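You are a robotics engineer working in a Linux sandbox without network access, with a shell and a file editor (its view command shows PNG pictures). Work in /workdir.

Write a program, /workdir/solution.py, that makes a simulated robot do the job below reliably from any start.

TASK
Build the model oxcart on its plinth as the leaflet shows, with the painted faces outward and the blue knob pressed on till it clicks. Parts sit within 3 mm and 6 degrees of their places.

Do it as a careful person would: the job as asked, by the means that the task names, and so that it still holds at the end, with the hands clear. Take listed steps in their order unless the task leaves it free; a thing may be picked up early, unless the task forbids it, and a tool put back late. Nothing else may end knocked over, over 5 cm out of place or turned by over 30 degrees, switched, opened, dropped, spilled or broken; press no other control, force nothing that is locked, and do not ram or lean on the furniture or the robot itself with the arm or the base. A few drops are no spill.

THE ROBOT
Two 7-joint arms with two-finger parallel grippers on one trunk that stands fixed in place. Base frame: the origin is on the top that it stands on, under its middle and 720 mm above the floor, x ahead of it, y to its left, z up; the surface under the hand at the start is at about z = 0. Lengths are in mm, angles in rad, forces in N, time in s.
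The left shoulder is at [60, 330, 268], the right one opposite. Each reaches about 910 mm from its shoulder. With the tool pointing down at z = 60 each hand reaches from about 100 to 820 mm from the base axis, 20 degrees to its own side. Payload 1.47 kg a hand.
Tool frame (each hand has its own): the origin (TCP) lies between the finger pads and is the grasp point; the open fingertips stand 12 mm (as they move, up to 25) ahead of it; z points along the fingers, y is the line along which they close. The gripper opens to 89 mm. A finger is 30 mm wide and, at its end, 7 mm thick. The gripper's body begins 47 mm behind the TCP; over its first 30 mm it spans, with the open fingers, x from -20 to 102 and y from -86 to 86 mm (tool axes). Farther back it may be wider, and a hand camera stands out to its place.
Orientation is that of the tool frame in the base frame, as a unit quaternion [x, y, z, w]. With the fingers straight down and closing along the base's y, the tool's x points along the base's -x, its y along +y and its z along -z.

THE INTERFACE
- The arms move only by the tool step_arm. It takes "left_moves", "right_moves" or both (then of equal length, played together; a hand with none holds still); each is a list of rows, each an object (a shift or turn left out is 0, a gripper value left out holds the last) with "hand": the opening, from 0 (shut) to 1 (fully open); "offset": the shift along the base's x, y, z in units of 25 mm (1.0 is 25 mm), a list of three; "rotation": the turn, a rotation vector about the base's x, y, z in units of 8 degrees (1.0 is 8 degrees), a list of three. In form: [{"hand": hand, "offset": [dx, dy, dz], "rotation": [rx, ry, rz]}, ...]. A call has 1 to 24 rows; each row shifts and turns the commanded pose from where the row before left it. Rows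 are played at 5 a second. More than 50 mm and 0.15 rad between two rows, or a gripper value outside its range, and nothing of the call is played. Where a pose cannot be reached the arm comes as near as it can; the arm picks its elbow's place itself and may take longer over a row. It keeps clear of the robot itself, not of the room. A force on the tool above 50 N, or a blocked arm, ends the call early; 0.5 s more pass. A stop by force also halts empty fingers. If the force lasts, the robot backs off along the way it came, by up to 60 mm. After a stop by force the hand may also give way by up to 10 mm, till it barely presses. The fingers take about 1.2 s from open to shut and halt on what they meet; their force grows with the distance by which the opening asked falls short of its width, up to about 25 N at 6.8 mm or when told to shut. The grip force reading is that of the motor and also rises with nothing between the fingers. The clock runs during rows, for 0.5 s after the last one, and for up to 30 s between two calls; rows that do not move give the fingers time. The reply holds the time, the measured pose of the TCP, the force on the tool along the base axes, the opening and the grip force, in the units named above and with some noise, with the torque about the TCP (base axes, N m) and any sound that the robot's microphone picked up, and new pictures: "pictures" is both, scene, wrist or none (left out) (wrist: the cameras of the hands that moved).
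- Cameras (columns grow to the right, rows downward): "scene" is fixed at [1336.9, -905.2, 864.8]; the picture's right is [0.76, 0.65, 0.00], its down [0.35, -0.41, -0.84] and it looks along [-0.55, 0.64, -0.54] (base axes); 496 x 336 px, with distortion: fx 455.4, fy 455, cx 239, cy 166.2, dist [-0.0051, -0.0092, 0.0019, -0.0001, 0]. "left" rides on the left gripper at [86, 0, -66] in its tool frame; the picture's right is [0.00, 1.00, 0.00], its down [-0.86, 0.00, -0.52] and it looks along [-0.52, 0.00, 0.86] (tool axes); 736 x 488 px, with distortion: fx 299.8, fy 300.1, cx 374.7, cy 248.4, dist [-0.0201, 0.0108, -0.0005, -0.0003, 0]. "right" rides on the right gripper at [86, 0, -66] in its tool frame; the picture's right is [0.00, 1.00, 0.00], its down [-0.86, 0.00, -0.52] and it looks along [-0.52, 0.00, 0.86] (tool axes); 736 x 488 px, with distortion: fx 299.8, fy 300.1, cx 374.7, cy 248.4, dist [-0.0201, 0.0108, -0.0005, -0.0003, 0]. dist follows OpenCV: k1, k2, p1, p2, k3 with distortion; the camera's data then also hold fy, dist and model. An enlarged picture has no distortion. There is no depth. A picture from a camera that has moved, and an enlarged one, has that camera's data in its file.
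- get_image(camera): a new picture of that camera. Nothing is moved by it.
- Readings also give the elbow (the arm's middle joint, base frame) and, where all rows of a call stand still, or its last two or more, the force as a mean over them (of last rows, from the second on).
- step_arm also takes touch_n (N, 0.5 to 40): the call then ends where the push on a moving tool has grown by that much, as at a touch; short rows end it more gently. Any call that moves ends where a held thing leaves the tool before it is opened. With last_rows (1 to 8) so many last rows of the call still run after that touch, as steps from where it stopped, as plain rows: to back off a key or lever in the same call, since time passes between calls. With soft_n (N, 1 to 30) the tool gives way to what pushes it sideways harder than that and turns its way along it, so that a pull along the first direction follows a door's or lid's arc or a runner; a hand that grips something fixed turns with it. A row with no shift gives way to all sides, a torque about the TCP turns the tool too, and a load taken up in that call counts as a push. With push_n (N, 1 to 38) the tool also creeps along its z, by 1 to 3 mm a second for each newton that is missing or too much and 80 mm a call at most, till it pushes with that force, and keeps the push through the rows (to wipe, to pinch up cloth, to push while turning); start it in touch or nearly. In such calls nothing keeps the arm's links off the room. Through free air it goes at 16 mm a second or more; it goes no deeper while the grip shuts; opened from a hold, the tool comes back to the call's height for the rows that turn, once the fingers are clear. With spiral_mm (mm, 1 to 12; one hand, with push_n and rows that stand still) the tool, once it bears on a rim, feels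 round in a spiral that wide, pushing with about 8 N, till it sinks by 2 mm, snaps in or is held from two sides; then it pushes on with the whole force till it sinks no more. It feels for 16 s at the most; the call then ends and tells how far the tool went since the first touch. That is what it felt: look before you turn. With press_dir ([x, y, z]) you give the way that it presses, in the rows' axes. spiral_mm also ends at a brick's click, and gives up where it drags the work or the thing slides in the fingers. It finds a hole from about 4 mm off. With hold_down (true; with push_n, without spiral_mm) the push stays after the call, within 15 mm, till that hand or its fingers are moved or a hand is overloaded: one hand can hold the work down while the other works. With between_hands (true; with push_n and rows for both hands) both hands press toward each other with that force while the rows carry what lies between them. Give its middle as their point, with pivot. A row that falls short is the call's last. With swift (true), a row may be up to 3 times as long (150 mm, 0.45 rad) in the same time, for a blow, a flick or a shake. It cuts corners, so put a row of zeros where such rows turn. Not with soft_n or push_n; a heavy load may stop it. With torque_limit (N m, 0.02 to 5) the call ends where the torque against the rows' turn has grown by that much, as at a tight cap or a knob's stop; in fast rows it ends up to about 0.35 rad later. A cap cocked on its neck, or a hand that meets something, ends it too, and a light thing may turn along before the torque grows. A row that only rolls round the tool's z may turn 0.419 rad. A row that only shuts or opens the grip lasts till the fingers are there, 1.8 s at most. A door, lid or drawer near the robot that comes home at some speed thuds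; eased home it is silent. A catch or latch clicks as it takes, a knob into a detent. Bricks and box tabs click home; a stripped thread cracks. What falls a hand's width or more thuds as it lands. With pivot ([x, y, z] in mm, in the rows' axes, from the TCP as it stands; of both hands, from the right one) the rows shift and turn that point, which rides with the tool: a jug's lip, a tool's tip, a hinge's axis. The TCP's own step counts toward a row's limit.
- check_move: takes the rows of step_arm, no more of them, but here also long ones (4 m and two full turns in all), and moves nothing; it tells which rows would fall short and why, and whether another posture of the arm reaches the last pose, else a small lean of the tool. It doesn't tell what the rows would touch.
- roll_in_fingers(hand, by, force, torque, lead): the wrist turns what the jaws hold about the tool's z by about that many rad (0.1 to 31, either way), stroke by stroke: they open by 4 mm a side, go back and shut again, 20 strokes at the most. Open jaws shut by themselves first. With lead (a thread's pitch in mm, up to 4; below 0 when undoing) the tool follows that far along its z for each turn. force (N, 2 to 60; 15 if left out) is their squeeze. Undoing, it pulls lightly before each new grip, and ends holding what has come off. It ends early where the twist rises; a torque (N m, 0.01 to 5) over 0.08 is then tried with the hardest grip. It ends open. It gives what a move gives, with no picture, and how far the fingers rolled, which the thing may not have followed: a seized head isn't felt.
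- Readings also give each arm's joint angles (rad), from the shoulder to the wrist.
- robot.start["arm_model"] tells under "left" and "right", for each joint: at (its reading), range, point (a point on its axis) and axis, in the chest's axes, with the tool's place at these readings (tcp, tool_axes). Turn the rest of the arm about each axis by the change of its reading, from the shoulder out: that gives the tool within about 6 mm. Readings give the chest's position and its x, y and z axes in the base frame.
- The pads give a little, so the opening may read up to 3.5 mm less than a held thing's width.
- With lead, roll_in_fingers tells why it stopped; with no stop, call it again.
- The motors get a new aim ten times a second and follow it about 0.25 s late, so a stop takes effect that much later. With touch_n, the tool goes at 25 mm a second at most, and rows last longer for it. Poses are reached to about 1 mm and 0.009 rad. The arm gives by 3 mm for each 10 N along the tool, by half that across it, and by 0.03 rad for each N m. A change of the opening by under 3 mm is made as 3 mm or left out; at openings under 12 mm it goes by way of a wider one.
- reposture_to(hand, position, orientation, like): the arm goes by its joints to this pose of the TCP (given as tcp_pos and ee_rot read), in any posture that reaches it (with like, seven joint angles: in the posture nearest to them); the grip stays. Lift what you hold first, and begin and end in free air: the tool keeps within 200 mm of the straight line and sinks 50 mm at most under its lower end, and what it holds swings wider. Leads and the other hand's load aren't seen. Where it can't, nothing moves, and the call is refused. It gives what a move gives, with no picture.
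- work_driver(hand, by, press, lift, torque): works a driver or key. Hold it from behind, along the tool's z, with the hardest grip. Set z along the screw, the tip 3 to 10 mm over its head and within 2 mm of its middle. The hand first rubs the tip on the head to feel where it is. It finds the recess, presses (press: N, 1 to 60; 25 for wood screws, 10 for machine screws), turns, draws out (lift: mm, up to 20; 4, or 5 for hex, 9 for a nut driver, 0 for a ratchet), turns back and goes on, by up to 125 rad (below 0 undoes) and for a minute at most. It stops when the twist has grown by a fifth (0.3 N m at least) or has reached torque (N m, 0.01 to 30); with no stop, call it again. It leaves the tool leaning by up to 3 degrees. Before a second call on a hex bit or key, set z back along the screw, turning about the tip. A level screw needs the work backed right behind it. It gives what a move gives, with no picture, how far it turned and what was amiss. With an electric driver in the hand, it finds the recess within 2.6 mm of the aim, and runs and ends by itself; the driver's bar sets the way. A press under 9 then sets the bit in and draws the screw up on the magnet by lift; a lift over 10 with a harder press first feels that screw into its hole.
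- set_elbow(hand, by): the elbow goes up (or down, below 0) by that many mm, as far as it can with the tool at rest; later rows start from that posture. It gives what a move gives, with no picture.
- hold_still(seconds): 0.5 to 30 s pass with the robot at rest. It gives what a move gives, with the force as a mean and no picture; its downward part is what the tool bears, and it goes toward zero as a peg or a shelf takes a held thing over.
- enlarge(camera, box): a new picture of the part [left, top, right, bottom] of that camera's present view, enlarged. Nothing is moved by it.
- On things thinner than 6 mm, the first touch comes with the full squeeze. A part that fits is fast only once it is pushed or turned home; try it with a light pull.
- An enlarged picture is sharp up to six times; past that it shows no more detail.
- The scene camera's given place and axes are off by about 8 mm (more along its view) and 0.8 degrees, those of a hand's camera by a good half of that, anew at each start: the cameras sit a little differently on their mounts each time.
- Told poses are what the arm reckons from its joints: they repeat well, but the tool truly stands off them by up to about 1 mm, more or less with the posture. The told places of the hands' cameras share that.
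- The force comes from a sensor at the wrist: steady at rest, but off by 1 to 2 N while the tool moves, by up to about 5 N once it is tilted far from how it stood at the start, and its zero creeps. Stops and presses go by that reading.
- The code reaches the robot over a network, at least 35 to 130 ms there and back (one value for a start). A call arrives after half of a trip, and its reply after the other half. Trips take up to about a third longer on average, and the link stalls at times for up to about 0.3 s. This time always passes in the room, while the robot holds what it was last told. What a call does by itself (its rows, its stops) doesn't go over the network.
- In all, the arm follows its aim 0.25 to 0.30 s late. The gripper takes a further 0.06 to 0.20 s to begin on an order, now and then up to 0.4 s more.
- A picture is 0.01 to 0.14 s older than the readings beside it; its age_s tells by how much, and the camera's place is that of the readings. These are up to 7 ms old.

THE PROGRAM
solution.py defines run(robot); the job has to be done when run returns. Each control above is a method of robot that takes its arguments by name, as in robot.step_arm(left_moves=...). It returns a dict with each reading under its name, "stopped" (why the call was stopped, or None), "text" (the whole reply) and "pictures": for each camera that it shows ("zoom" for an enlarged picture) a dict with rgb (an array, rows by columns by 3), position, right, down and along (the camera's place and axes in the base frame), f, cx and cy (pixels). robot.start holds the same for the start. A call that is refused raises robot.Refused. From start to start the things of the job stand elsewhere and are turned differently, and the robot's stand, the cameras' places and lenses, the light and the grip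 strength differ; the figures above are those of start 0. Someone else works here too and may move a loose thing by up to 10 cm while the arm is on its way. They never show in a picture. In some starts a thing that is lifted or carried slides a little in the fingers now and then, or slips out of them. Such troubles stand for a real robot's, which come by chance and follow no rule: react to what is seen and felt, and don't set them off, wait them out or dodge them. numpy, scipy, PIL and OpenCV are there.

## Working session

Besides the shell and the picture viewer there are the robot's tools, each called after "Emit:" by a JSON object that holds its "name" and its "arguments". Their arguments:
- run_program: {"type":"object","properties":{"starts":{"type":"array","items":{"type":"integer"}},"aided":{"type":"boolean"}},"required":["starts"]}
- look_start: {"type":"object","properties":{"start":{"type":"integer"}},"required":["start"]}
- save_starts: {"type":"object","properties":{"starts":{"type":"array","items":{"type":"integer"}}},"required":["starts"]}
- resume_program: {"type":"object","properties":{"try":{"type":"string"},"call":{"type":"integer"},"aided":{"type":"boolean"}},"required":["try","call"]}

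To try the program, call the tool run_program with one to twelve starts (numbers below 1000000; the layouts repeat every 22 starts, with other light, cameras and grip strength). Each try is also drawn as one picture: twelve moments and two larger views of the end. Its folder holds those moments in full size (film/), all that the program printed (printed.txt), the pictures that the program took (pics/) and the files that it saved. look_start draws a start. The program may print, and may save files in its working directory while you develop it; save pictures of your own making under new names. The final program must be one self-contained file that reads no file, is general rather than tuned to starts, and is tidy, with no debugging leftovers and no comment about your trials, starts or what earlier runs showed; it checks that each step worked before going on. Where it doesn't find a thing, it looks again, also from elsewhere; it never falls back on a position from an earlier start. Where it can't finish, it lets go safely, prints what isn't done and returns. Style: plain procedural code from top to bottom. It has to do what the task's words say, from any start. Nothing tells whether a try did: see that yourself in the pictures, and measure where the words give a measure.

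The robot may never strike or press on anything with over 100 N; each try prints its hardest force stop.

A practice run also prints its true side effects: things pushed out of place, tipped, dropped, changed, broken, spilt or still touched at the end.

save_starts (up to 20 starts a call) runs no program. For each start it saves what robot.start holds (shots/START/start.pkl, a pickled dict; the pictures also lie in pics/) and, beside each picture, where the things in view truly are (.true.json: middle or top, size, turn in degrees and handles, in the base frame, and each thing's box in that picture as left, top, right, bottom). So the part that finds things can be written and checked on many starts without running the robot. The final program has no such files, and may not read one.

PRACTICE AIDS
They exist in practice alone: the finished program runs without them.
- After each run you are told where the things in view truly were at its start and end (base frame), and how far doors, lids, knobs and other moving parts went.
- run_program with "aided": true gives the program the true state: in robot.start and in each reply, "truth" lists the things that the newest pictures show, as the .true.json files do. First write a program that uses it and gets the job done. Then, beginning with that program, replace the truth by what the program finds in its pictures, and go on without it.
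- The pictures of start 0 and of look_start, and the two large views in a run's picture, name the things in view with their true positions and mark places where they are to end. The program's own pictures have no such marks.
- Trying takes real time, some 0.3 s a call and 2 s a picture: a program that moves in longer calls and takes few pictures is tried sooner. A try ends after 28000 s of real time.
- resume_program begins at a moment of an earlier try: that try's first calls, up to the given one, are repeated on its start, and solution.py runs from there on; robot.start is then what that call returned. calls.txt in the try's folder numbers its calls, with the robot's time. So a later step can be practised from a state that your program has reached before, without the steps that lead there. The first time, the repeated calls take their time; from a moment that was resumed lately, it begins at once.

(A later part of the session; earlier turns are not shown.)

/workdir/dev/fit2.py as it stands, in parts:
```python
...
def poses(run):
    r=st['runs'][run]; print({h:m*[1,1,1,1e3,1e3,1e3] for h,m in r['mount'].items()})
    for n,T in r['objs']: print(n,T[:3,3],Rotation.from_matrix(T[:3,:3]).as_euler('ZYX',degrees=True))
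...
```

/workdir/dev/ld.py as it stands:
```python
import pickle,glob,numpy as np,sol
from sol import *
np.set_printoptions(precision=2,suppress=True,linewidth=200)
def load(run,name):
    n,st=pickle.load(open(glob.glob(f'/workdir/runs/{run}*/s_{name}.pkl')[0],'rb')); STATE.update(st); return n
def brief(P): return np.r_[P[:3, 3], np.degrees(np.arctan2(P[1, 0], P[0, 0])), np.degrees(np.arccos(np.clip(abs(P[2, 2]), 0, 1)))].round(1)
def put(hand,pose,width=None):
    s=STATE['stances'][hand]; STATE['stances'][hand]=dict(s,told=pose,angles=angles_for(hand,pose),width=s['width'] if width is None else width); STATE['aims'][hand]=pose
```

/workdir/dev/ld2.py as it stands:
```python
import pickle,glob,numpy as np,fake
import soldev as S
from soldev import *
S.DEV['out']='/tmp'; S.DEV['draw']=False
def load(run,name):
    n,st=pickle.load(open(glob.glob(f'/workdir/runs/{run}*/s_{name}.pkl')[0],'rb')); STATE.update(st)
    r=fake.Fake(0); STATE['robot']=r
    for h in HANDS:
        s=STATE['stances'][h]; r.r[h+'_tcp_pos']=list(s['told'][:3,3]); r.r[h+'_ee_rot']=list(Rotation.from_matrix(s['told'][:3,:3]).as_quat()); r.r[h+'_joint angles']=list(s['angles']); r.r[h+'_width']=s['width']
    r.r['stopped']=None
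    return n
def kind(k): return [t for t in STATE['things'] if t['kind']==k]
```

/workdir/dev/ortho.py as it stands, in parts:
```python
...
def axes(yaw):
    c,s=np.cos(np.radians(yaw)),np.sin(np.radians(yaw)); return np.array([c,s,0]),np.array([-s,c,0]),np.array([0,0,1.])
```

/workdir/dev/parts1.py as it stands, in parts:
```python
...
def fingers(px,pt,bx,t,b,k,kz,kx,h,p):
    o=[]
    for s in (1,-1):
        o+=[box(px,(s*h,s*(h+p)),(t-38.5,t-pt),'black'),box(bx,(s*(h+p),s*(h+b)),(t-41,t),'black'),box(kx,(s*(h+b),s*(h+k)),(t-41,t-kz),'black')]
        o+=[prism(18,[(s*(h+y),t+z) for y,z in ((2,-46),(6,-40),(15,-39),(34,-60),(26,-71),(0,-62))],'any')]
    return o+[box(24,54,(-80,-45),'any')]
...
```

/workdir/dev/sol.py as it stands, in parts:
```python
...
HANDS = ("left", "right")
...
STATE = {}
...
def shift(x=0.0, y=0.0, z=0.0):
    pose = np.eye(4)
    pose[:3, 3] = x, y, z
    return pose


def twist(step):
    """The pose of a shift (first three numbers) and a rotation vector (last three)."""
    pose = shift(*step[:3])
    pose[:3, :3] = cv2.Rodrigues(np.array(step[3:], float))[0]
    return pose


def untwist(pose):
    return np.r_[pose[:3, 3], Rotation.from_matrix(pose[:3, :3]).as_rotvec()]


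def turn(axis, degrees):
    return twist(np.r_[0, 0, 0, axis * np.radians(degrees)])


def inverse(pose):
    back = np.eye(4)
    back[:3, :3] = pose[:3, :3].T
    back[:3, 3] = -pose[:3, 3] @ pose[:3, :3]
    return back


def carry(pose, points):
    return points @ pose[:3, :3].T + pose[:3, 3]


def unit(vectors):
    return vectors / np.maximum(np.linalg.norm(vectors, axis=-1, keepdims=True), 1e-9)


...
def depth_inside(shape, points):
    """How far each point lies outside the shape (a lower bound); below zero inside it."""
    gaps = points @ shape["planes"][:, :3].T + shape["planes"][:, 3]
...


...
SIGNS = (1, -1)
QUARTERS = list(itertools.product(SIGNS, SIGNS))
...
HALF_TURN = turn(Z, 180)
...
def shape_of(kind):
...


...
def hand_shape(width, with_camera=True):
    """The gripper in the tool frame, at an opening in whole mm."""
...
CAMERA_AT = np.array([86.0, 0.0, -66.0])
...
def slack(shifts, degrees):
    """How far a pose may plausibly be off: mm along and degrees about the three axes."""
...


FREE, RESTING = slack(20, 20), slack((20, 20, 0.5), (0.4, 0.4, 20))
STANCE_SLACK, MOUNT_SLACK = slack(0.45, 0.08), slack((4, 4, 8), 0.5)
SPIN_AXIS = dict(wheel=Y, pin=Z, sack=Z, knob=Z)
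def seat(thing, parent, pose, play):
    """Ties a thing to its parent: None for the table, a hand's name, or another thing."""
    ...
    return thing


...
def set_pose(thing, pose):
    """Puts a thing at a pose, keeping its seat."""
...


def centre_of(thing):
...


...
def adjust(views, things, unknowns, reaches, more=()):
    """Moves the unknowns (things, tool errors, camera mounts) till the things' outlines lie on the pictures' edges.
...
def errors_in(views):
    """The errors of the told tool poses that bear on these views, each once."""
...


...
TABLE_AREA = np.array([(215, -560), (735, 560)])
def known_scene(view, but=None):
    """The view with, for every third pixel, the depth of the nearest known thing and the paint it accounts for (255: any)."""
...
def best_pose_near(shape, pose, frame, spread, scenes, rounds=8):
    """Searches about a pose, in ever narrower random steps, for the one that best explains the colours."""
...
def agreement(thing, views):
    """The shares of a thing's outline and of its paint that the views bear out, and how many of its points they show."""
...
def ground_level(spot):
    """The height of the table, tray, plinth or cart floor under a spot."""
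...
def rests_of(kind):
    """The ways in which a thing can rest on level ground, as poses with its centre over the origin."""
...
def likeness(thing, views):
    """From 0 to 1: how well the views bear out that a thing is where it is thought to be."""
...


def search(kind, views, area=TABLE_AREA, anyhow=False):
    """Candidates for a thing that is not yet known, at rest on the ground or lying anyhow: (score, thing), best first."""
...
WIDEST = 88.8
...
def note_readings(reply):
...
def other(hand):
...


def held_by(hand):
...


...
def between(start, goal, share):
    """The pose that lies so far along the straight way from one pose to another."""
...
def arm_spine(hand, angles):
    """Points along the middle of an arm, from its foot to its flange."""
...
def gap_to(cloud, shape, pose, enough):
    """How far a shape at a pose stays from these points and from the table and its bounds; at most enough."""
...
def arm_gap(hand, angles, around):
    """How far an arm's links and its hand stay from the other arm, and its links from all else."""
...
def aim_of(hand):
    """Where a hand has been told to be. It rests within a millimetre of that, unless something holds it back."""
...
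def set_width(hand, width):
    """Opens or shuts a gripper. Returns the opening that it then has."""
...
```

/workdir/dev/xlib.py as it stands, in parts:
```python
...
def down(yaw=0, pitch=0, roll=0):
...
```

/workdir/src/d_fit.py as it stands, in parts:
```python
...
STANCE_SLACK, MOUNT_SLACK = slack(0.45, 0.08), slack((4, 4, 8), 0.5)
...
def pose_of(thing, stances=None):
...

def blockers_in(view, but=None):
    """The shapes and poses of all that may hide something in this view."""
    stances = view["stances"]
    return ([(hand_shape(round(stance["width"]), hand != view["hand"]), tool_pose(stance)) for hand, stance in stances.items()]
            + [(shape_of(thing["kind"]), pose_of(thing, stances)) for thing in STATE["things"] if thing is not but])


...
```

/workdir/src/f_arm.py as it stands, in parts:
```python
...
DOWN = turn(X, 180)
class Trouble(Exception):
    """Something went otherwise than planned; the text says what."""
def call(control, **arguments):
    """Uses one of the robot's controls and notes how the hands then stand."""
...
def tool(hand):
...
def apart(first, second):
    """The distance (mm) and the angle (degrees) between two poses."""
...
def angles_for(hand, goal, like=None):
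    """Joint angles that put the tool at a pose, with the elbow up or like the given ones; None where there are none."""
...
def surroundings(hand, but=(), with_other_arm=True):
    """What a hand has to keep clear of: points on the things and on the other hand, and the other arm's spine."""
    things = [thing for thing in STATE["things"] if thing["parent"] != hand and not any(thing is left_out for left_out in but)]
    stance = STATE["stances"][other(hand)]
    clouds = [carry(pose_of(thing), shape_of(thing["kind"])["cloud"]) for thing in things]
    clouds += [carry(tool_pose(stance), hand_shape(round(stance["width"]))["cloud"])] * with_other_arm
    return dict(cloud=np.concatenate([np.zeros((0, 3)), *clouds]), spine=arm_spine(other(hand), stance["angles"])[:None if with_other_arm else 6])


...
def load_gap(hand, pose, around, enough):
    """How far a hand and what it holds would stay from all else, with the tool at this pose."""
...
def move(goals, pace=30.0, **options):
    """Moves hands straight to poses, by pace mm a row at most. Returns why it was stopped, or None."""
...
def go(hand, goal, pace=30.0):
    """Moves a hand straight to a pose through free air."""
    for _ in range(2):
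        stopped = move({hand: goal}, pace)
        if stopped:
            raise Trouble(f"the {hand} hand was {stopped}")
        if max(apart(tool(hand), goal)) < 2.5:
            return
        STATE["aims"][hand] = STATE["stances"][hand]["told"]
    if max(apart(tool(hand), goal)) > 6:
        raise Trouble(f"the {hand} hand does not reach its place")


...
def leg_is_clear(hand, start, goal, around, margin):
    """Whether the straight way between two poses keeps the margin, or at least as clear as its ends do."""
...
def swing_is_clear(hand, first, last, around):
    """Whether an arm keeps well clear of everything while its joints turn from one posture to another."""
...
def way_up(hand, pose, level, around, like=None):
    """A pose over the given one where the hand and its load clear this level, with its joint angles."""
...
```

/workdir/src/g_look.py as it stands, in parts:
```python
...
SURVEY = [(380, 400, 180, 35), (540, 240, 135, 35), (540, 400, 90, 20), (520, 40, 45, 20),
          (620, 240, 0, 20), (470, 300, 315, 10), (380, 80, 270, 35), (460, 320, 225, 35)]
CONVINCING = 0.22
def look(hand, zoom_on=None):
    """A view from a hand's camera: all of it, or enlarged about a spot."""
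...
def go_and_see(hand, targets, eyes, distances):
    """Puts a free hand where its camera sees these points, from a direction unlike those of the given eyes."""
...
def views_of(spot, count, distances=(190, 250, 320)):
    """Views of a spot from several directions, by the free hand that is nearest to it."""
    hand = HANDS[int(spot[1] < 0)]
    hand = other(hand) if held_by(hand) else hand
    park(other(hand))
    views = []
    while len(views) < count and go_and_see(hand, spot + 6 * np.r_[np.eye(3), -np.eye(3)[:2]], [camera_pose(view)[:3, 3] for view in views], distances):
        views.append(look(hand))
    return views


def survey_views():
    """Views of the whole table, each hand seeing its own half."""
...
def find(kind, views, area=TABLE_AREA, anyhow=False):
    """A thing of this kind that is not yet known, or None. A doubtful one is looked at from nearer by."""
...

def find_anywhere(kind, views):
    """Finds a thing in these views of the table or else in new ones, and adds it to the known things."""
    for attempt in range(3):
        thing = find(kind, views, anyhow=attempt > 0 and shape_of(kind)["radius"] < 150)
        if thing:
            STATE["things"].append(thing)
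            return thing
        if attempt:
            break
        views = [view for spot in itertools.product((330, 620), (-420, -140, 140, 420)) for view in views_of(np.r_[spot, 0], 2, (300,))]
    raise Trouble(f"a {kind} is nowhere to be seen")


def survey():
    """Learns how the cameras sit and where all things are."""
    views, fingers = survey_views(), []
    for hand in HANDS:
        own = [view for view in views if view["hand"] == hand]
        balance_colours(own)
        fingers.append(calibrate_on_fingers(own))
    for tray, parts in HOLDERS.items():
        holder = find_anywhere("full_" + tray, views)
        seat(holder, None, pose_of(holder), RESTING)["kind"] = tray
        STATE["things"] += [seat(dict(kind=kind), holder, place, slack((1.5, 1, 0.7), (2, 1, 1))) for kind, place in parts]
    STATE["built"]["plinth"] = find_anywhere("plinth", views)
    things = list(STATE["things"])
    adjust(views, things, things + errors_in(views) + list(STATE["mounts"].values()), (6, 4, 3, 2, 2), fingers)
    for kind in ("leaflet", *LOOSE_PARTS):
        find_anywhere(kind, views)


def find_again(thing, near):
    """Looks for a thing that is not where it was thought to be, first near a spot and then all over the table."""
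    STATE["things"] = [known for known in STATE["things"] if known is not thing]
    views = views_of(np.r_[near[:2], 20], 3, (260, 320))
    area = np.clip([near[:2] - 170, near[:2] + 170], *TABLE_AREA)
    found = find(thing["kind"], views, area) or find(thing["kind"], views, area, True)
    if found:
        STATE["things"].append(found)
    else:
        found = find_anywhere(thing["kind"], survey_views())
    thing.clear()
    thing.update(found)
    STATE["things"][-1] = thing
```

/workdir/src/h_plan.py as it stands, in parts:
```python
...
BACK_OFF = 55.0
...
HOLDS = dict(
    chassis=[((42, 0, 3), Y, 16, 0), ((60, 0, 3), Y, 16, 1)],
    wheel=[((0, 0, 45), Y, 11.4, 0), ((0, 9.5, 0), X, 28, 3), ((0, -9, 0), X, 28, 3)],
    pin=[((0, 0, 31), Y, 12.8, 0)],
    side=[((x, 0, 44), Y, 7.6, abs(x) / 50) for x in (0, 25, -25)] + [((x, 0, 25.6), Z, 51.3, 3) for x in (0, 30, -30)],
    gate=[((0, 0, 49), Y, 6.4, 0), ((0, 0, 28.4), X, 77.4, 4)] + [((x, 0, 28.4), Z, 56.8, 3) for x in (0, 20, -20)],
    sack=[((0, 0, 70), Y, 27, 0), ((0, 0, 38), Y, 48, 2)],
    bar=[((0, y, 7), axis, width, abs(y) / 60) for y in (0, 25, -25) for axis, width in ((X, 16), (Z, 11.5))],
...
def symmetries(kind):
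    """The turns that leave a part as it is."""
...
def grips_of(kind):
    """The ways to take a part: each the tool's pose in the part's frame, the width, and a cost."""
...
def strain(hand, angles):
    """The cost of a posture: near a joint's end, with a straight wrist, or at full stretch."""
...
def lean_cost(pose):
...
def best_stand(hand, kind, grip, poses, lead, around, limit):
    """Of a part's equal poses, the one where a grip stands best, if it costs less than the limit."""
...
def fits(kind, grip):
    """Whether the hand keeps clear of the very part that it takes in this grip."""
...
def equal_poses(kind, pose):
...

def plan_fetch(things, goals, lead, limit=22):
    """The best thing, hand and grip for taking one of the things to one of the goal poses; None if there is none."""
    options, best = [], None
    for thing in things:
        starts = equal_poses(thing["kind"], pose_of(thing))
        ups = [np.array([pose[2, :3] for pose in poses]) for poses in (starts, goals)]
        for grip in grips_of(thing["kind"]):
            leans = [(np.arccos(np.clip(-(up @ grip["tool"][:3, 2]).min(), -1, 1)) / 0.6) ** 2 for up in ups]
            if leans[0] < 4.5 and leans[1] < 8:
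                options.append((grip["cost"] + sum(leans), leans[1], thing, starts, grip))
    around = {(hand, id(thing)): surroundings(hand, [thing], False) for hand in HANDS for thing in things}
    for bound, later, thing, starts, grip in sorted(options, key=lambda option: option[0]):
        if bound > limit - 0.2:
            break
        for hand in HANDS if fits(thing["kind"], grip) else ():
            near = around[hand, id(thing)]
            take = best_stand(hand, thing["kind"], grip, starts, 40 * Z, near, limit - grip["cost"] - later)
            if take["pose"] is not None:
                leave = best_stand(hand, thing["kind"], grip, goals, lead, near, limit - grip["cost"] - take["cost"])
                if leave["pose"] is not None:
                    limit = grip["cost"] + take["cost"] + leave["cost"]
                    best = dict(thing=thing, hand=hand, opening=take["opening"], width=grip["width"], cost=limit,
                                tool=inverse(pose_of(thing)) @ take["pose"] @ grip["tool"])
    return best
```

View /workdir/runs/019_start0/film.png

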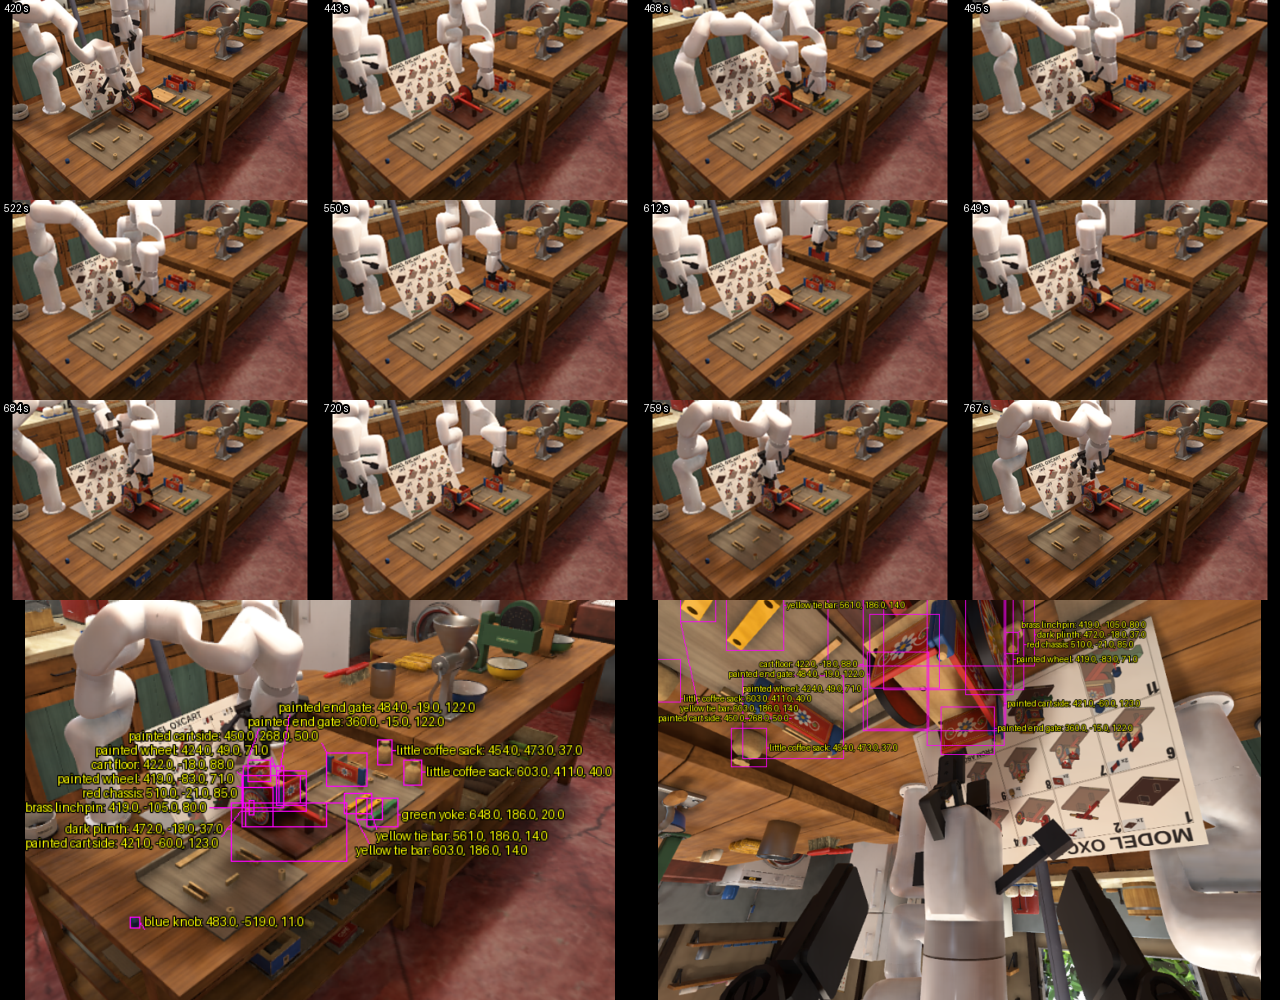

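```bash
cd /workdir; sed -n '333,339p' runs/019_start0/calls.txt | cut -c1-200; wc -l runs/019_start0/calls.txt; cat runs/019_start0/printed.txt | cut -c1-200
```

```text
333 547.4 s step_arm
334 548.5 s hold_still
335 549.9 s step_arm
336 551.6 s step_arm
337 555.5 s reposture_to
338 556.5 s step_arm
339 558.6 s step_arm
475 runs/019_start0/calls.txt
Not done: there is no grip on the sack
built 10 calls 475 cpu 57 414:there is no clear way for the right hand 452:there is no clear way for the right hand 452:there is no clear way for the right hand 475:there is no grip on the sack 475:th
```

```bash
cd /workdir
python - <<'E'
def sub(p,*pairs):
    s=open(p).read()
    for a,b in zip(pairs[::2],pairs[1::2]):
        assert s.count(a)==1,(p,a,s.count(a)); s=s.replace(a,b)
    open(p,'w').write(s)
open('dev/ed.py','w').write('''def sub(p,*pairs):
    p='/workdir/'+p; s=open(p).read()
    for a,b in zip(pairs[::2],pairs[1::2]):
        assert s.count(a)==1,(p,a,s.count(a)); s=s.replace(a,b)
    open(p,'w').write(s)
def redo(p,name,text):
    """replace the top-level function name by text"""
    import re
    p='/workdir/'+p; s=open(p).read()
    m=re.search(r'^def '+name+r'\\(.*?(?=^\\S|\\Z)',s[:],re.S|re.M) if False else None
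    a=s.index('\\ndef '+name+'(')+1; m=re.search(r'\\n\\n\\n(?=\\S)',s[a:]); b=a+m.start()+1 if m else len(s)
    open(p,'w').write(s[:a]+text.strip('\\n')+'\\n'+s[b:] if text else s[:a]+s[b+2:])
''')
sub('src/d_fit.py','''def blockers_in(view, but=None):''','''def root_of(thing):
    """The lowest of the things on which a thing sits."""
    return root_of(thing["parent"]) if isinstance(thing["parent"], dict) else thing


def among(thing, things):
    return any(thing is member for member in things)


def blockers_in(view, but=None):''',
'''for thing in STATE["things"] if thing is not but])''','''
               for thing in STATE["things"] if thing is not but and not root_of(thing).get("lost")])''',
'pose_of(thing, stances)) \n','pose_of(thing, stances))\n')
sub('src/f_arm.py','''    things = [thing for thing in STATE["things"] if thing["parent"] != hand and not any(thing is left_out for left_out in but)]
''','''    things = [thing for thing in STATE["things"] if thing["parent"] != hand and not among(thing, but)
              and (thing["kind"] == "plinth" or not thing.get("lost"))]
''',
'''    """Moves a hand straight to a pose through free air."""
    for _ in range(2):
        stopped = move({hand: goal}, pace)
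''','''    """Moves a hand straight to a pose through free air. Unless it is rising fast, it halts at a touch."""
    for _ in range(2):
        rising = pace > 12 and goal[2, 3] > tool(hand)[2, 3] + 5
        stopped = move({hand: goal}, pace, **{} if rising else dict(touch_n=12))
''',
'''            raise Trouble(f"the {hand} hand was {stopped}")
        if max''','''            raise Trouble(f"the {hand} hand was {stopped}")
        if max''')
E
cd dev; python - <<'E'
from ed import *
redo('src/f_arm.py','travel','''
def swing(hand, pose, angles):
    """Turns an arm by its joints to a pose."""
    STATE["errors"][hand] = dict(step=np.zeros(6), slack=STANCE_SLACK)
    reply = call("reposture_to", hand=hand, position=list(pose[:3, 3]), like=list(angles),
                 orientation=list(Rotation.from_matrix(pose[:3, :3]).as_quat()))
    STATE["aims"][hand] = STATE["stances"][hand]["told"] if reply["stopped"] else pose
    if reply["stopped"]:
        raise Trouble(f"the {hand} arm was {reply['stopped']}")


def route(hand, goal, around):
    """A clear way to a pose: the poses and postures between which the arm swings, or None."""
    now, rest = STATE["stances"][hand]["angles"], rest_pose(hand)
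    for by_rest, level in itertools.product((False, True), (100, 150, 200, 270, 50, 350)):
        stops = [way_up(hand, tool(hand), level, around, now), way_up(hand, goal, level, around)]
        stops[1:1] = [(rest, angles_for(hand, rest))] * by_rest
        if all(stops) and all(swing_is_clear(hand, first[1], last[1], around) for first, last in zip(stops, stops[1:])):
            return stops
    return None


def travel(hand, goal):
    """Takes a hand through free air to a pose: straight where that is near and clear, else up, across and down."""
    around, (distance, angle) = surroundings(hand), apart(tool(hand), goal)
    if load_gap(hand, goal, around, 1) < 0:
        raise Trouble(f"there is no room for the {hand} hand")
    if (distance < 180 and angle < 30 and angles_for(hand, goal, STATE["stances"][hand]["angles"]) is not None
            and leg_is_clear(hand, tool(hand), goal, around, 12)):
        return go(hand, goal)
    stops = route(hand, goal, around)
    if stops is None:
        raise Trouble(f"there is no clear way for the {hand} hand")
    if apart(tool(hand), stops[0][0])[0] > 1:
        go(hand, stops[0][0])
    for pose, angles in stops[1:]:
        swing(hand, pose, angles)
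    if apart(stops[-1][0], goal)[0] > 0.5:
        go(hand, goal)


def rest_pose(hand):
    side = 1 if hand == "left" else -1
    return shift(330, side * 480, 300) @ turn(Z, -side * 90) @ DOWN
''')
redo('src/f_arm.py','park','''
def park(hand):
    """Takes a hand out of the other's way, to its own side."""
    if apart(tool(hand), rest_pose(hand))[0] > 30:
        travel(hand, rest_pose(hand))
''')
E
```

```text
(no output)
```

```bash
cd /workdir/dev; python - <<'E'
from ed import *
sub('src/h_plan.py','sack=[((0, 0, 70), Y, 27, 0)','sack=[((0, 0, 70), Y, 29, 0)')
redo('src/h_plan.py','plan_fetch','''
def least_lean(poses, grip):
    """The cost of the least lean that a hand has in this grip, on a part at one of these poses."""
    return (np.arccos(np.clip(-(np.array(poses)[:, 2, :3] @ grip["tool"][:3, 2]).min(), -1, 1)) / 0.6) ** 2


def grip_in(hand):
    """The grip in which a hand now holds its part."""
    thing = held_by(hand)[0]
    return dict(tool=inverse(pose_of(thing)) @ tool(hand), width=thing["width"])


def plan_fetch(things, goals=None, lead=None, ignored=(), limit=16):
    """The best thing, hand and grip for picking one of the things up and taking it to one of the goal poses, if any are given."""
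    options, best = [], None
    for thing in things:
        starts = np.array(equal_poses(thing["kind"], pose_of(thing)))
        for grip in grips_of(thing["kind"]):
            leans = least_lean(starts, grip), least_lean(goals, grip) if goals else 0
            if max(leans) < 4.5:
                options.append((grip["cost"] + sum(leans), leans[1], thing, starts, grip))
    around = {(hand, id(thing)): surroundings(hand, [thing, *ignored], False) for hand in HANDS for thing in things}
    for bound, later, thing, starts, grip in sorted(options, key=lambda option: option[0]):
        if bound > limit - 0.3:
            break
        for hand in HANDS if fits(thing["kind"], grip) else ():
            near = around[hand, id(thing)]
            stands = [best_stand(hand, thing["kind"], grip, starts, 40 * Z, near, limit - grip["cost"] - later)]
            if goals and stands[0]["pose"] is not None:
                stands.append(best_stand(hand, thing["kind"], grip, goals, lead, near, limit - grip["cost"] - stands[0]["cost"]))
            if stands[-1]["pose"] is not None:
                limit = grip["cost"] + sum(stand["cost"] for stand in stands)
                best = dict(thing=thing, hand=hand, opening=stands[0]["opening"], width=grip["width"], cost=limit,
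                            tool=inverse(pose_of(thing)) @ stands[0]["pose"] @ grip["tool"],
                            sweep=[(hand_shape(round(stand["opening"])), stand["pose"] @ grip["tool"] @ shift(0, 0, -back))
                                   for stand in stands for back in (0, 25, BACK_OFF)])
    return best


def both_can_stand(poses, but=()):
    """Whether the arms reach these poses of both tools at ease, clear of each other and of the things."""
    postures = {hand: angles_for(hand, poses[hand]) for hand in HANDS}
    if sum(strain(hand, postures[hand]) for hand in HANDS) > 1:
        return False
    return all(arm_gap(hand, postures[hand], dict(surroundings(hand, but, False), spine=arm_spine(other(hand), postures[other(hand)]))) > 15
               for hand in HANDS)


def meeting_place(thing, tools):
    """A pose of a part in the air at which both hands can stand in these grips on it, or None."""
    turns, shape = np.tile(np.eye(4), (1500, 1, 1)), shape_of(thing["kind"])
    turns[:, :3, :3] = Rotation.random(len(turns), random_state=0).as_matrix()
    ease = sum((turns @ tools[hand])[:, :3, 2] @ (0.2, -0.7 * side, -0.7) + 0.1 * (turns @ tools[hand])[:, 2, 0] for hand, side in zip(HANDS, SIGNS))
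    cloud, middle = surroundings(thing["parent"], (), False)["cloud"], pose_of(STATE["built"]["plinth"])[1, 3]
    for index, (aside, height) in itertools.product(np.argsort(-ease)[:25], ((-220, 170), (220, 190), (-170, 240), (170, 240), (0, 300))):
        pose = shift(490, middle + aside, height) @ turns[index] @ shift(*-shape["centre"])
        loads = [(shape, pose)] + [(hand_shape(60), pose @ tools[hand] @ shift(0, 0, -back)) for hand in HANDS for back in (0, 130)]
        if (all(gap_to(cloud, load, at, 35) == 35 for load, at in loads)
                and all(both_can_stand({hand: pose @ tools[hand] @ shift(0, 0, -back) for hand in HANDS}, [thing]) for back in (0, 130))):
            return pose
    return None


def plan_handover(hand, goals, lead):
    """How the other hand can take over a held part in a grip that suits the goal poses, and where; None if it cannot."""
    thing, taker, held, aloft = held_by(hand)[0], other(hand), grip_in(hand), shift(0, 0, 1000)
    kind, around = thing["kind"], surroundings(taker, [thing], False)
    in_way = np.concatenate([carry(aloft @ held["tool"] @ shift(0, 0, -back), hand_shape(round(min(held["width"] + spare, WIDEST)))["cloud"])
                             for spare, back in ((0, 0), (12, 0), (12, 25), (12, BACK_OFF))])
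    grips = sorted(grips_of(kind), key=lambda grip: grip["cost"] + least_lean(goals, grip))
    for suited, grip in itertools.product((True, False), grips):
        opening = min(grip["width"] + 14, WIDEST)
        for symmetry in symmetries(kind)[::2 if kind in SPIN_AXIS else 1] if fits(kind, grip) else ():
            at = symmetry @ grip["tool"]
            if any(gap_to(in_way, hand_shape(round(width)), aloft @ at @ shift(0, 0, -back), 5) < 5
                   for width, back in ((opening, 0), (grip["width"], 0), (opening, 25), (60, BACK_OFF), (60, 130))):
                continue
            if suited and best_stand(taker, kind, grip, goals, lead, around, 8)["pose"] is None:
                break
            meeting = meeting_place(thing, {hand: held["tool"], taker: at})
            if meeting is not None:
                return dict(thing=thing, hand=taker, opening=opening, width=grip["width"], tool=at, meeting=meeting, cost=grip["cost"])
    return None


def plan_rest(hand):
    """Where a hand can set down what it holds: on level ground, well away from the cart and the other things."""
    kind, grip, around = held_by(hand)[0]["kind"], grip_in(hand), surroundings(hand, (), False)
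    radius, options = shape_of(kind)["radius"], []
    busy = surroundings(hand, [thing for thing in STATE["things"] if thing["kind"] not in ("plinth", "floor", "leaflet")], False)["cloud"]
    for spot in np.mgrid[270:690 - radius:25, radius - 530:530 - radius:25].reshape(2, -1).T:
        levels = [ground_level(spot + (radius + 6) * np.array(corner)) for corner in QUARTERS]
        room = min(cdist([spot], around["cloud"][around["cloud"][:, 2] > levels[0] + 3, :2]).min() - 15, cdist([spot], busy[::4, :2]).min() - 70) - radius
        if np.ptp(levels) < 1.5 and room > 0:
            options.append((np.linalg.norm(spot - tool(hand)[:2, 3]) - 8 * min(room, 45), np.r_[spot, levels[0]]))
    for _, spot in sorted(options, key=lambda option: option[0])[:40:3]:
        lowest = [min(equal_poses(kind, rest), key=lambda pose: lean_cost(pose @ grip["tool"])) for rest in rests_of(kind)]
        stand = best_stand(hand, kind, grip, [shift(*spot) @ turn(Z, yaw) @ rest for rest in lowest for yaw in range(0, 360, 45)], 40 * Z, around, 8)
        if stand["pose"] is not None:
            return stand
    return None
''')
redo('src/g_look.py','find_anywhere','''
def find_anywhere(kind, views):
    """Finds a thing in these views of the table or else in new ones."""
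    for attempt in range(3):
        thing = find(kind, views, anyhow=attempt > 0 and shape_of(kind)["radius"] < 150)
        if thing:
            return thing
        if attempt == 1:
            views = [view for spot in itertools.product((330, 620), (-420, -140, 140, 420)) for view in views_of(np.r_[spot, 0], 2, (300,))]
    raise Trouble(f"a {kind} is nowhere to be seen")
''')
sub('src/g_look.py','''STATE["things"] += [seat(dict(kind=kind), holder''','''STATE["things"] += [holder] + [seat(dict(kind=kind), holder''',
'''    things = list(STATE["things"])
''','''    STATE["things"].append(STATE["built"]["plinth"])
    things = list(STATE["things"])
''','''        find_anywhere(kind, views)

''','''        STATE["things"].append(find_anywhere(kind, views))

''','''        park(other(hand))
        set_width(hand, WIDEST)
        for x, y, heading, lean in SURVEY:''','''        park(other(hand))
        for x, y, heading, lean in SURVEY * (not held_by(hand)):
            set_width(hand, WIDEST)''')
redo('src/g_look.py','find_again','''
def find_again(thing):
    """Looks for a lost thing, first near the spot where it was and then all over the table."""
    near = centre_of(thing)[:2]
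    views = views_of(np.r_[np.clip(near, (300, -480), (660, 480)), 20], 3, (300, 350))
    area = np.clip([near - 180, near + 180], *TABLE_AREA)
    found = find(thing["kind"], views, area) or find(thing["kind"], views, area, True) or find_anywhere(thing["kind"], survey_views())
    thing.update(found, lost=False)
''')
E
cat > ../src/i_job.py <<'E'


# ---------------------------------------------------------------- taking and placing parts

# The leaflet's steps: the part's name, which ends with its kind, what it sits on, and its pose there.
STEPS = [("chassis", "plinth", shift(-50, 0, 72)),
         ("left wheel", "chassis", shift(0, 66, 0)), ("right wheel", "chassis", HALF_TURN @ shift(0, 66, 0)),
         ("left pin", "chassis", shift(0, 87, -11.5)), ("right pin", "chassis", shift(0, -87, -11.5)),
         ("floor", "chassis", shift(0, 0, 11)),
         ("left side", "floor", shift(0, 44.5, 10)), ("right side", "floor", HALF_TURN @ shift(0, 44.5, 10)),
         ("front gate", "floor", shift(62, 0, 10) @ turn(Z, 90)), ("rear gate", "floor", shift(-62, 0, 10) @ turn(Z, 90)),
         ("front sack", "floor", shift(27.7, 0, 10)), ("rear sack", "floor", shift(-27.7, 0, 10)),
         ("front bar", "floor", shift(62, 0, 67.3)), ("rear bar", "floor", shift(-62, 0, 67.3)),
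         ("yoke", "chassis", shift(176.1, 0, 3)), ("knob", "chassis", shift(176.1, 0, 24.6))]
# From a part's place to where it just comes free, in its own axes.
ENTRY = dict(chassis=12 * Z, wheel=44.6 * Y, pin=19.5 * Z, floor=9.6 * Z, side=9.5 * Z, gate=57 * Z, sack=57 * Z, bar=12.2 * Z,
             yoke=25.5 * Z, knob=11.5 * Z)
# How loosely a part sits in its place, and in the fingers.
PLAY = dict(chassis=slack(0.3, (0.5, 0.3, 0.4)), wheel=slack((0.3, 1.5, 0.3), 1), pin=slack((0.3, 0.3, 0.5), 1), floor=slack(0.3, (0.3, 1, 0.3)),
            side=slack(0.3, (1, 0.2, 0.2)), gate=slack(0.6, 0.7), sack=slack((2, 2, 0.3), 0.5), bar=slack(0.5, 0.4),
            yoke=slack(0.4, (2, 1, 3)), knob=slack((0.3, 0.3, 3), 1))
IN_HAND = slack((2, 0.3, 2), (0.6, 4, 0.6))


def family_of(thing):
    """A thing with all that it sits on and all that sits on these."""
    return [member for member in STATE["things"] if root_of(member) is root_of(thing)]


def loose_parts(*kinds):
    return [thing for thing in STATE["things"] if thing["kind"] in kinds and not among(thing, STATE["built"].values())]


def lose(thing, why):
    """Notes that a thing has to be looked for again."""
    seat(thing, None, pose_of(thing), FREE)["lost"] = True
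    raise Trouble(f"the {thing['kind']} {why}")


def refit(views, things, reaches=(5, 3, 2, 1.5, 1)):
    adjust(views, things, things + errors_in(views), reaches)


def make_sure_of(thing, views, spread, frame):
    """Whether the views show a thing where it is thought to be, or else within the spread of that, in the given frame."""
    if agreement(thing, views)[0] < 0.7:
        pose, scenes = pose_of(thing), [known_scene(view, thing) for view in views]
        guesses = [(likeness(thing, views), thing["step"])]
        for share in (0.5, 1, 1):
            set_pose(thing, best_pose_near(shape_of(thing["kind"]), pose, frame, share * spread, scenes)[1])
            adjust(views, [thing], [thing], (5, 3, 2, 1.5, 1))
            guesses.append((likeness(thing, views), thing["step"]))
        thing["step"] = max(guesses, key=lambda guess: guess[0])[1]
    return likeness(thing, views) > CONVINCING


def check_hold(hand):
    for thing in held_by(hand):
        if STATE["stances"][hand]["width"] < max(thing["width"] - 9, 1.5):
            lose(thing, "slipped out of the fingers")


def take(plan):
    """Takes a part, from where it lies or out of the other hand, and draws it clear."""
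    hand, thing = plan["hand"], plan["thing"]
    giver = other(hand) if held_by(other(hand)) else None
    park(hand if giver else other(hand))
    set_width(hand, max(plan["opening"], 60))
    if giver:
        travel(giver, plan["meeting"] @ grip_in(giver)["tool"])
        travel(hand, pose_of(thing) @ plan["tool"] @ shift(0, 0, -130))
    travel(hand, pose_of(thing) @ plan["tool"] @ shift(0, 0, -BACK_OFF))
    views = [look(hand)] + [look(giver) for _ in held_by(other(hand))]
    check_hold(other(hand))
    refit(views, family_of(thing))
    if not make_sure_of(thing, views, slack(3, 4), shift(*centre_of(thing))) and not giver:
        lose(thing, "is not where it was")
    set_width(hand, plan["opening"])
    goal = pose_of(thing) @ plan["tool"]
    go(hand, goal @ shift(0, 0, -30), 12)
    move({hand: goal}, 3, touch_n=6)
    if apart(tool(hand), goal)[0] > 3 or not max(plan["width"] - 7, 1.5) < set_width(hand, 0) < plan["width"] + 4:
        set_width(hand, plan["opening"])
        go(hand, goal @ shift(0, 0, -BACK_OFF), 12)
        if giver:
            raise Trouble(f"the {thing['kind']} could not be handed over")
        lose(thing, "did not come between the fingers")
    slid, former = untwist(inverse(tool(hand)) @ goal) * (1, 0, 1, 0, 1, 0), thing.get("width")
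    seat(thing, hand, twist(slid) @ inverse(plan["tool"]), IN_HAND)["width"] = plan["width"]
    if giver:
        set_width(giver, former + 12)
        go(giver, aim_of(giver) @ shift(0, 0, -130), 12)
    else:
        go(hand, shift(0, 0, 40) @ aim_of(hand), 6)
    check_hold(hand)


def let_go(hand, opening, parent, place):
    """Opens the fingers and draws them back from a part, which then sits on the parent at about this place."""
    thing = held_by(hand)[0]
    last = pose_of(thing)
    set_width(hand, opening)
    set_pose(seat(thing, parent, place, slack(3, 4)), last)
    go(hand, aim_of(hand) @ shift(0, 0, -BACK_OFF), 10)


def put_down(hand):
    """Sets what a hand holds on a free spot."""
    stand = plan_rest(hand)
    if stand is None:
        raise Trouble(f"there is no free spot for the {held_by(hand)[0]['kind']}")
    goal = stand["pose"] @ grip_in(hand)["tool"]
    park(other(hand))
    travel(hand, shift(0, 0, 30) @ goal)
    move({hand: shift(0, 0, -6) @ goal}, 2, touch_n=3)
    let_go(hand, stand["opening"], None, stand["pose"])


def clear_away(sweep, but=None):
    """Sets aside the loose parts that lie within these (shape, pose) pairs. Returns whether there were any."""
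    things = [thing for thing in loose_parts(*HOLDS) if thing["parent"] is None and thing is not but]
    things = [thing for thing in things if any(depth_inside(shape, carry(inverse(pose) @ pose_of(thing), shape_of(thing["kind"])["cloud"])).min() < 3
                                               for shape, pose in sweep)]
    for thing in things:
        plan = plan_fetch([thing])
        if plan is None:
            raise Trouble(f"a {thing['kind']} is in the way and there is no grip on it")
        take(plan)
        put_down(plan["hand"])
    return bool(things)


def fetch(kind, goals, lead):
    """Picks up a part of this kind, if possible in a grip that suits its place."""
    parts, others = loose_parts(kind), [thing for thing in loose_parts(*HOLDS) if thing["parent"] is None]
    clear_away([(shape_of(kind), shift(*share * lead) @ goals[0]) for share in (0, 0.3, 0.6, 1)], parts[0] if len(parts) == 1 else None)
    for _ in range(3):
        plan = (plan_fetch(parts, goals, lead + 15 * Z) or plan_fetch(parts, goals, lead + 15 * Z, others)
                or plan_fetch(parts) or plan_fetch(parts, ignored=others))
        if plan is None:
            lose(parts[0], "cannot be gripped as it seems to lie")
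        if not clear_away([(shape, pose) for shape, pose in plan["sweep"]], plan["thing"]):
            break
    take(plan)


def watch_cart(hand, thing, spot):
    """Fits the cart and a part at it to new pictures. With a spot, the other hand's camera looks there too."""
    views, plinth = [look(hand)] + ([] if spot is None else [look(other(hand), spot)]), STATE["built"]["plinth"]
    check_hold(hand)
    refit(views, list(STATE["built"].values()) + [thing])
    if thing["parent"] == hand:
        make_sure_of(thing, views, slack((6, 0.3, 6), (0.5, 12, 0.5)), tool(hand))
    if not any(likeness(built, views) > CONVINCING for built in STATE["built"].values()):
        lose(plinth, "is not where it was")
    return views


def push_home(hand, kind, aim, way):
    """Pushes the part in a hand along the way into its place, harder once it has entered. Returns how far short it stays."""
    for _ in range(3):
        move({hand: aim(0.0 if kind == "wheel" else -1.0)}, 1.5, touch_n=4)
        call("hold_still", seconds=0.5)
        short = (aim(0) - tool(hand))[:3, 3] @ way
        if not 1.2 < short < np.linalg.norm(ENTRY[kind]) - 2.5:
            break
    return short


def insert(hand, stand, name, parent):
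    """Carries the part in a hand to its place on the cart, pushes it home and lets go."""
    thing = held_by(hand)[0]
    kind, place = thing["kind"], inverse(pose_of(parent)) @ stand["pose"]
    lead, depth, nudge = stand["pose"][:3, :3] @ ENTRY[kind], np.linalg.norm(ENTRY[kind]), np.zeros(3)

    def aim(short):
        return pose_of(parent) @ place @ shift(*short * unit(ENTRY[kind]) + nudge) @ inverse(pose_of(thing)) @ tool(hand)

    park(other(hand))
    travel(hand, shift(0, 0, 18) @ aim(depth + 4))
    targets = np.r_[carry(stand["pose"] @ shift(*ENTRY[kind]), shape_of(kind)["skin"][:30, :3]), [stand["pose"][:3, 3] + lead + Z] * 10]
    spot = targets.mean(0) if go_and_see(other(hand), targets, [carry(tool(hand), CAMERA_AT)], (250, 320, 390)) else None
    watch_cart(hand, thing, spot)
    if apart(aim(0), stand["pose"] @ grip_in(hand)["tool"])[0] > 6 or load_gap(hand, aim(depth + 4), surroundings(hand), 1) < 0:
        raise Trouble(f"the {kind} or the cart has shifted")
    for attempt in range(6):
        go(hand, aim(depth + 4), 8)
        watch_cart(hand, thing, spot)
        nudge = np.cross(unit(ENTRY[kind]), STATE["dice"].normal(0, 0.25 * attempt, 3))
        go(hand, aim(depth + 3), 8)
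        if push_home(hand, kind, aim, -unit(lead)) < (depth - 2.5 if kind == "knob" else 1.5):
            let_go(hand, stand["opening"], parent, place)
            return confirm(hand, thing, name, spot)
    go(hand, aim(depth + 4), 8)
    put_down(hand)
    lose(thing, "does not go into its place")


def confirm(hand, thing, name, spot):
    """Checks in new pictures that a part sits in its place, and counts it as built."""
    set_width(hand, 60)
    views = watch_cart(hand, thing, spot)
    if not make_sure_of(thing, views, slack(4, 6), shift(*centre_of(thing))):
        lose(thing, "is not to be seen in its place")
    distance, angle = apart(twist(thing["step"] * ((1, 1, 0, 1, 1, 1) if name == "knob" else 1)), np.eye(4))
    if distance > 2.5 or angle > 5:
        seat(thing, None, pose_of(thing), slack(3, 4))
        raise Trouble(f"the {name} does not sit in its place")
    thing["slack"] = PLAY[thing["kind"]]
    STATE["built"][name] = thing


def fit_part(name, parent, place):
    """Brings a part to its place with one hand, changing hands where the first grip does not suit."""
    kind = name.split()[-1]
    goals, lead = equal_poses(kind, pose_of(parent) @ place), (pose_of(parent) @ place)[:3, :3] @ ENTRY[kind]
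    if not any(held_by(hand) for hand in HANDS):
        fetch(kind, goals, lead)
    for _ in range(3):
        hand = next(hand for hand in HANDS if held_by(hand))
        stand = best_stand(hand, kind, grip_in(hand), goals, lead + 15 * Z, surroundings(hand, (), False), 18)
        if stand["pose"] is not None:
            return insert(hand, stand, name, parent)
        plan = plan_handover(hand, goals, lead + 15 * Z)
        if plan is None:
            break
        take(plan)
    put_down(next(hand for hand in HANDS if held_by(hand)))
    raise Trouble(f"no grip was found in which the {kind} can be set in")
E
cat > ../src/z_run.py <<'E'


# ---------------------------------------------------------------- the job

def begin(robot):
    chest = shift(*robot.start["chest position"])
    chest[:3, :3] = np.transpose(robot.start["chest axes"])
    STATE.update(robot=robot, arms=robot.start["arm_model"], chest=chest, things=[], built={}, stances={}, gains={},
                 dice=np.random.default_rng(0), mounts={hand: dict(step=np.zeros(6), slack=MOUNT_SLACK) for hand in HANDS},
                 errors={hand: dict(step=np.zeros(6), slack=STANCE_SLACK) for hand in HANDS})
    note_readings(robot.start)
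    STATE.update(lenses={}, aims={hand: STATE["stances"][hand]["told"] for hand in HANDS})


def withdraw(hand):
    """Draws a hand that stands close to something back or up, whichever is freer."""
    around, start = surroundings(hand), tool(hand)
    if load_gap(hand, start, around, 25) < 25:
        ways = [shift(0, 0, 60) @ start, start @ shift(0, 0, -60)]
        go(hand, max(ways, key=lambda way: sum(load_gap(hand, between(start, way, share), around, 25) for share in (0.2, 0.5, 1))), 12)


def recover(kind):
    """Sets things right after a trouble, so that the step with a part of this kind can be tried again."""
    call("hold_still", seconds=1.5)
    for hand in HANDS:
        check_hold(hand)
    for hand in HANDS:
        withdraw(hand)
    for hand in HANDS:
        if any(thing["kind"] != kind for thing in held_by(hand)):
            put_down(hand)
    for thing in STATE["things"]:
        if thing.get("lost"):
            find_again(thing)


def build(name, parent, place):
    """One step of the leaflet, with all that may have to be done over again."""
    trouble = None
    for _ in range(12):
        try:
            if trouble:
                recover(name.split()[-1])
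            if name not in STATE["built"]:
                (lay_floor if name == "floor" else fit_part)(name, STATE["built"][parent], place)
            if name == "knob":
                press_knob()
            return
        except Trouble as new_trouble:
            trouble = new_trouble
    raise trouble


def run(robot):
    begin(robot)
    try:
        survey()
        for name, parent, place in STEPS:
            if name not in STATE["built"]:
                build(name, parent, place)
        for hand in HANDS:
            park(hand)
    except Trouble as trouble:
        print("Not done:", trouble)
E
grep -n "mean force\|sound" ../runs/018_start0/*.txt | head -3; ./py - <<'E'
import pickle
n,st,R,_=pickle.load(open('/workdir/runs/018_start0/replies.pkl','rb'))
ks=set(k for c,r in R for k in r); print(ks)
print([r['text'] for c,r in R if c=='step_arm' and r['stopped']][0])
E
```

```text
{'chest axes', 'left_torque', 'right_torque', 'right_ft_force', 'right_ee_rot', 'right_elbow', 'left_width', 'right_width', 'left_tcp_pos', 'left_ft_force', '3.15 times; it has an f, cx and cy of its own', '3.14 times; it has an f, cx and cy of its own', '3.17 times; it has an f, cx and cy of its own', 'left_gripper_force', 'pictures', 'text', 'left_ee_rot', "right joints allow a turn about the tool's z of", 'stopped', 'clock', 'right_joint angles', 'left_joint angles', 'stopped in row 6 (left hand)', 'left_mean force', 'taken', 'left_elbow', 'right_tcp_pos', 'chest position', 'right_gripper_force', "left joints allow a turn about the tool's z of", 'right_mean force'}
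clock: 441.6
left_tcp_pos: [478.5, 160.6, 50.2]
left_ee_rot: [0.71, -0.705, 0.0, 0.001]
left_ft_force: [0.3, 0.5, 0.2]
left_torque: [-0.07, 0.08, -0.03]
left_width: 0.0
left_gripper_force: 19.2
left_joint angles: [0.337, 0.244, 0.045, 2.311, -0.016, 0.586, -1.169]
left_elbow: [173.8, 287.0, 539.9]
right_tcp_pos: [330.3, -500.1, 299.7]
right_ee_rot: [0.707, 0.707, -0.001, 0.001]
right_ft_force: [0.7, 0.0, -0.4]
right_torque: [0.0, 0.1, -0.01]
right_width: 59.7
right_gripper_force: 0.0
right_joint angles: [-0.576, -0.55, 0.01, 2.339, 0.005, 1.351, -2.138]
right_elbow: [-29.9, -271.0, 545.1]
left joints allow a turn about the tool's z of: [2.618, -4.887]
chest position: [-0.2, -0.2, 268.2]
chest axes: [[1.0, 0.0, 0.0], [0.0, 1.0, 0.0], [0.0, 0.0, 1.0]]
stopped in row 6 (left hand): the force on the tool changed by as much as was asked; the commanded pose now lies on the row's line, as far along as the tool got
```

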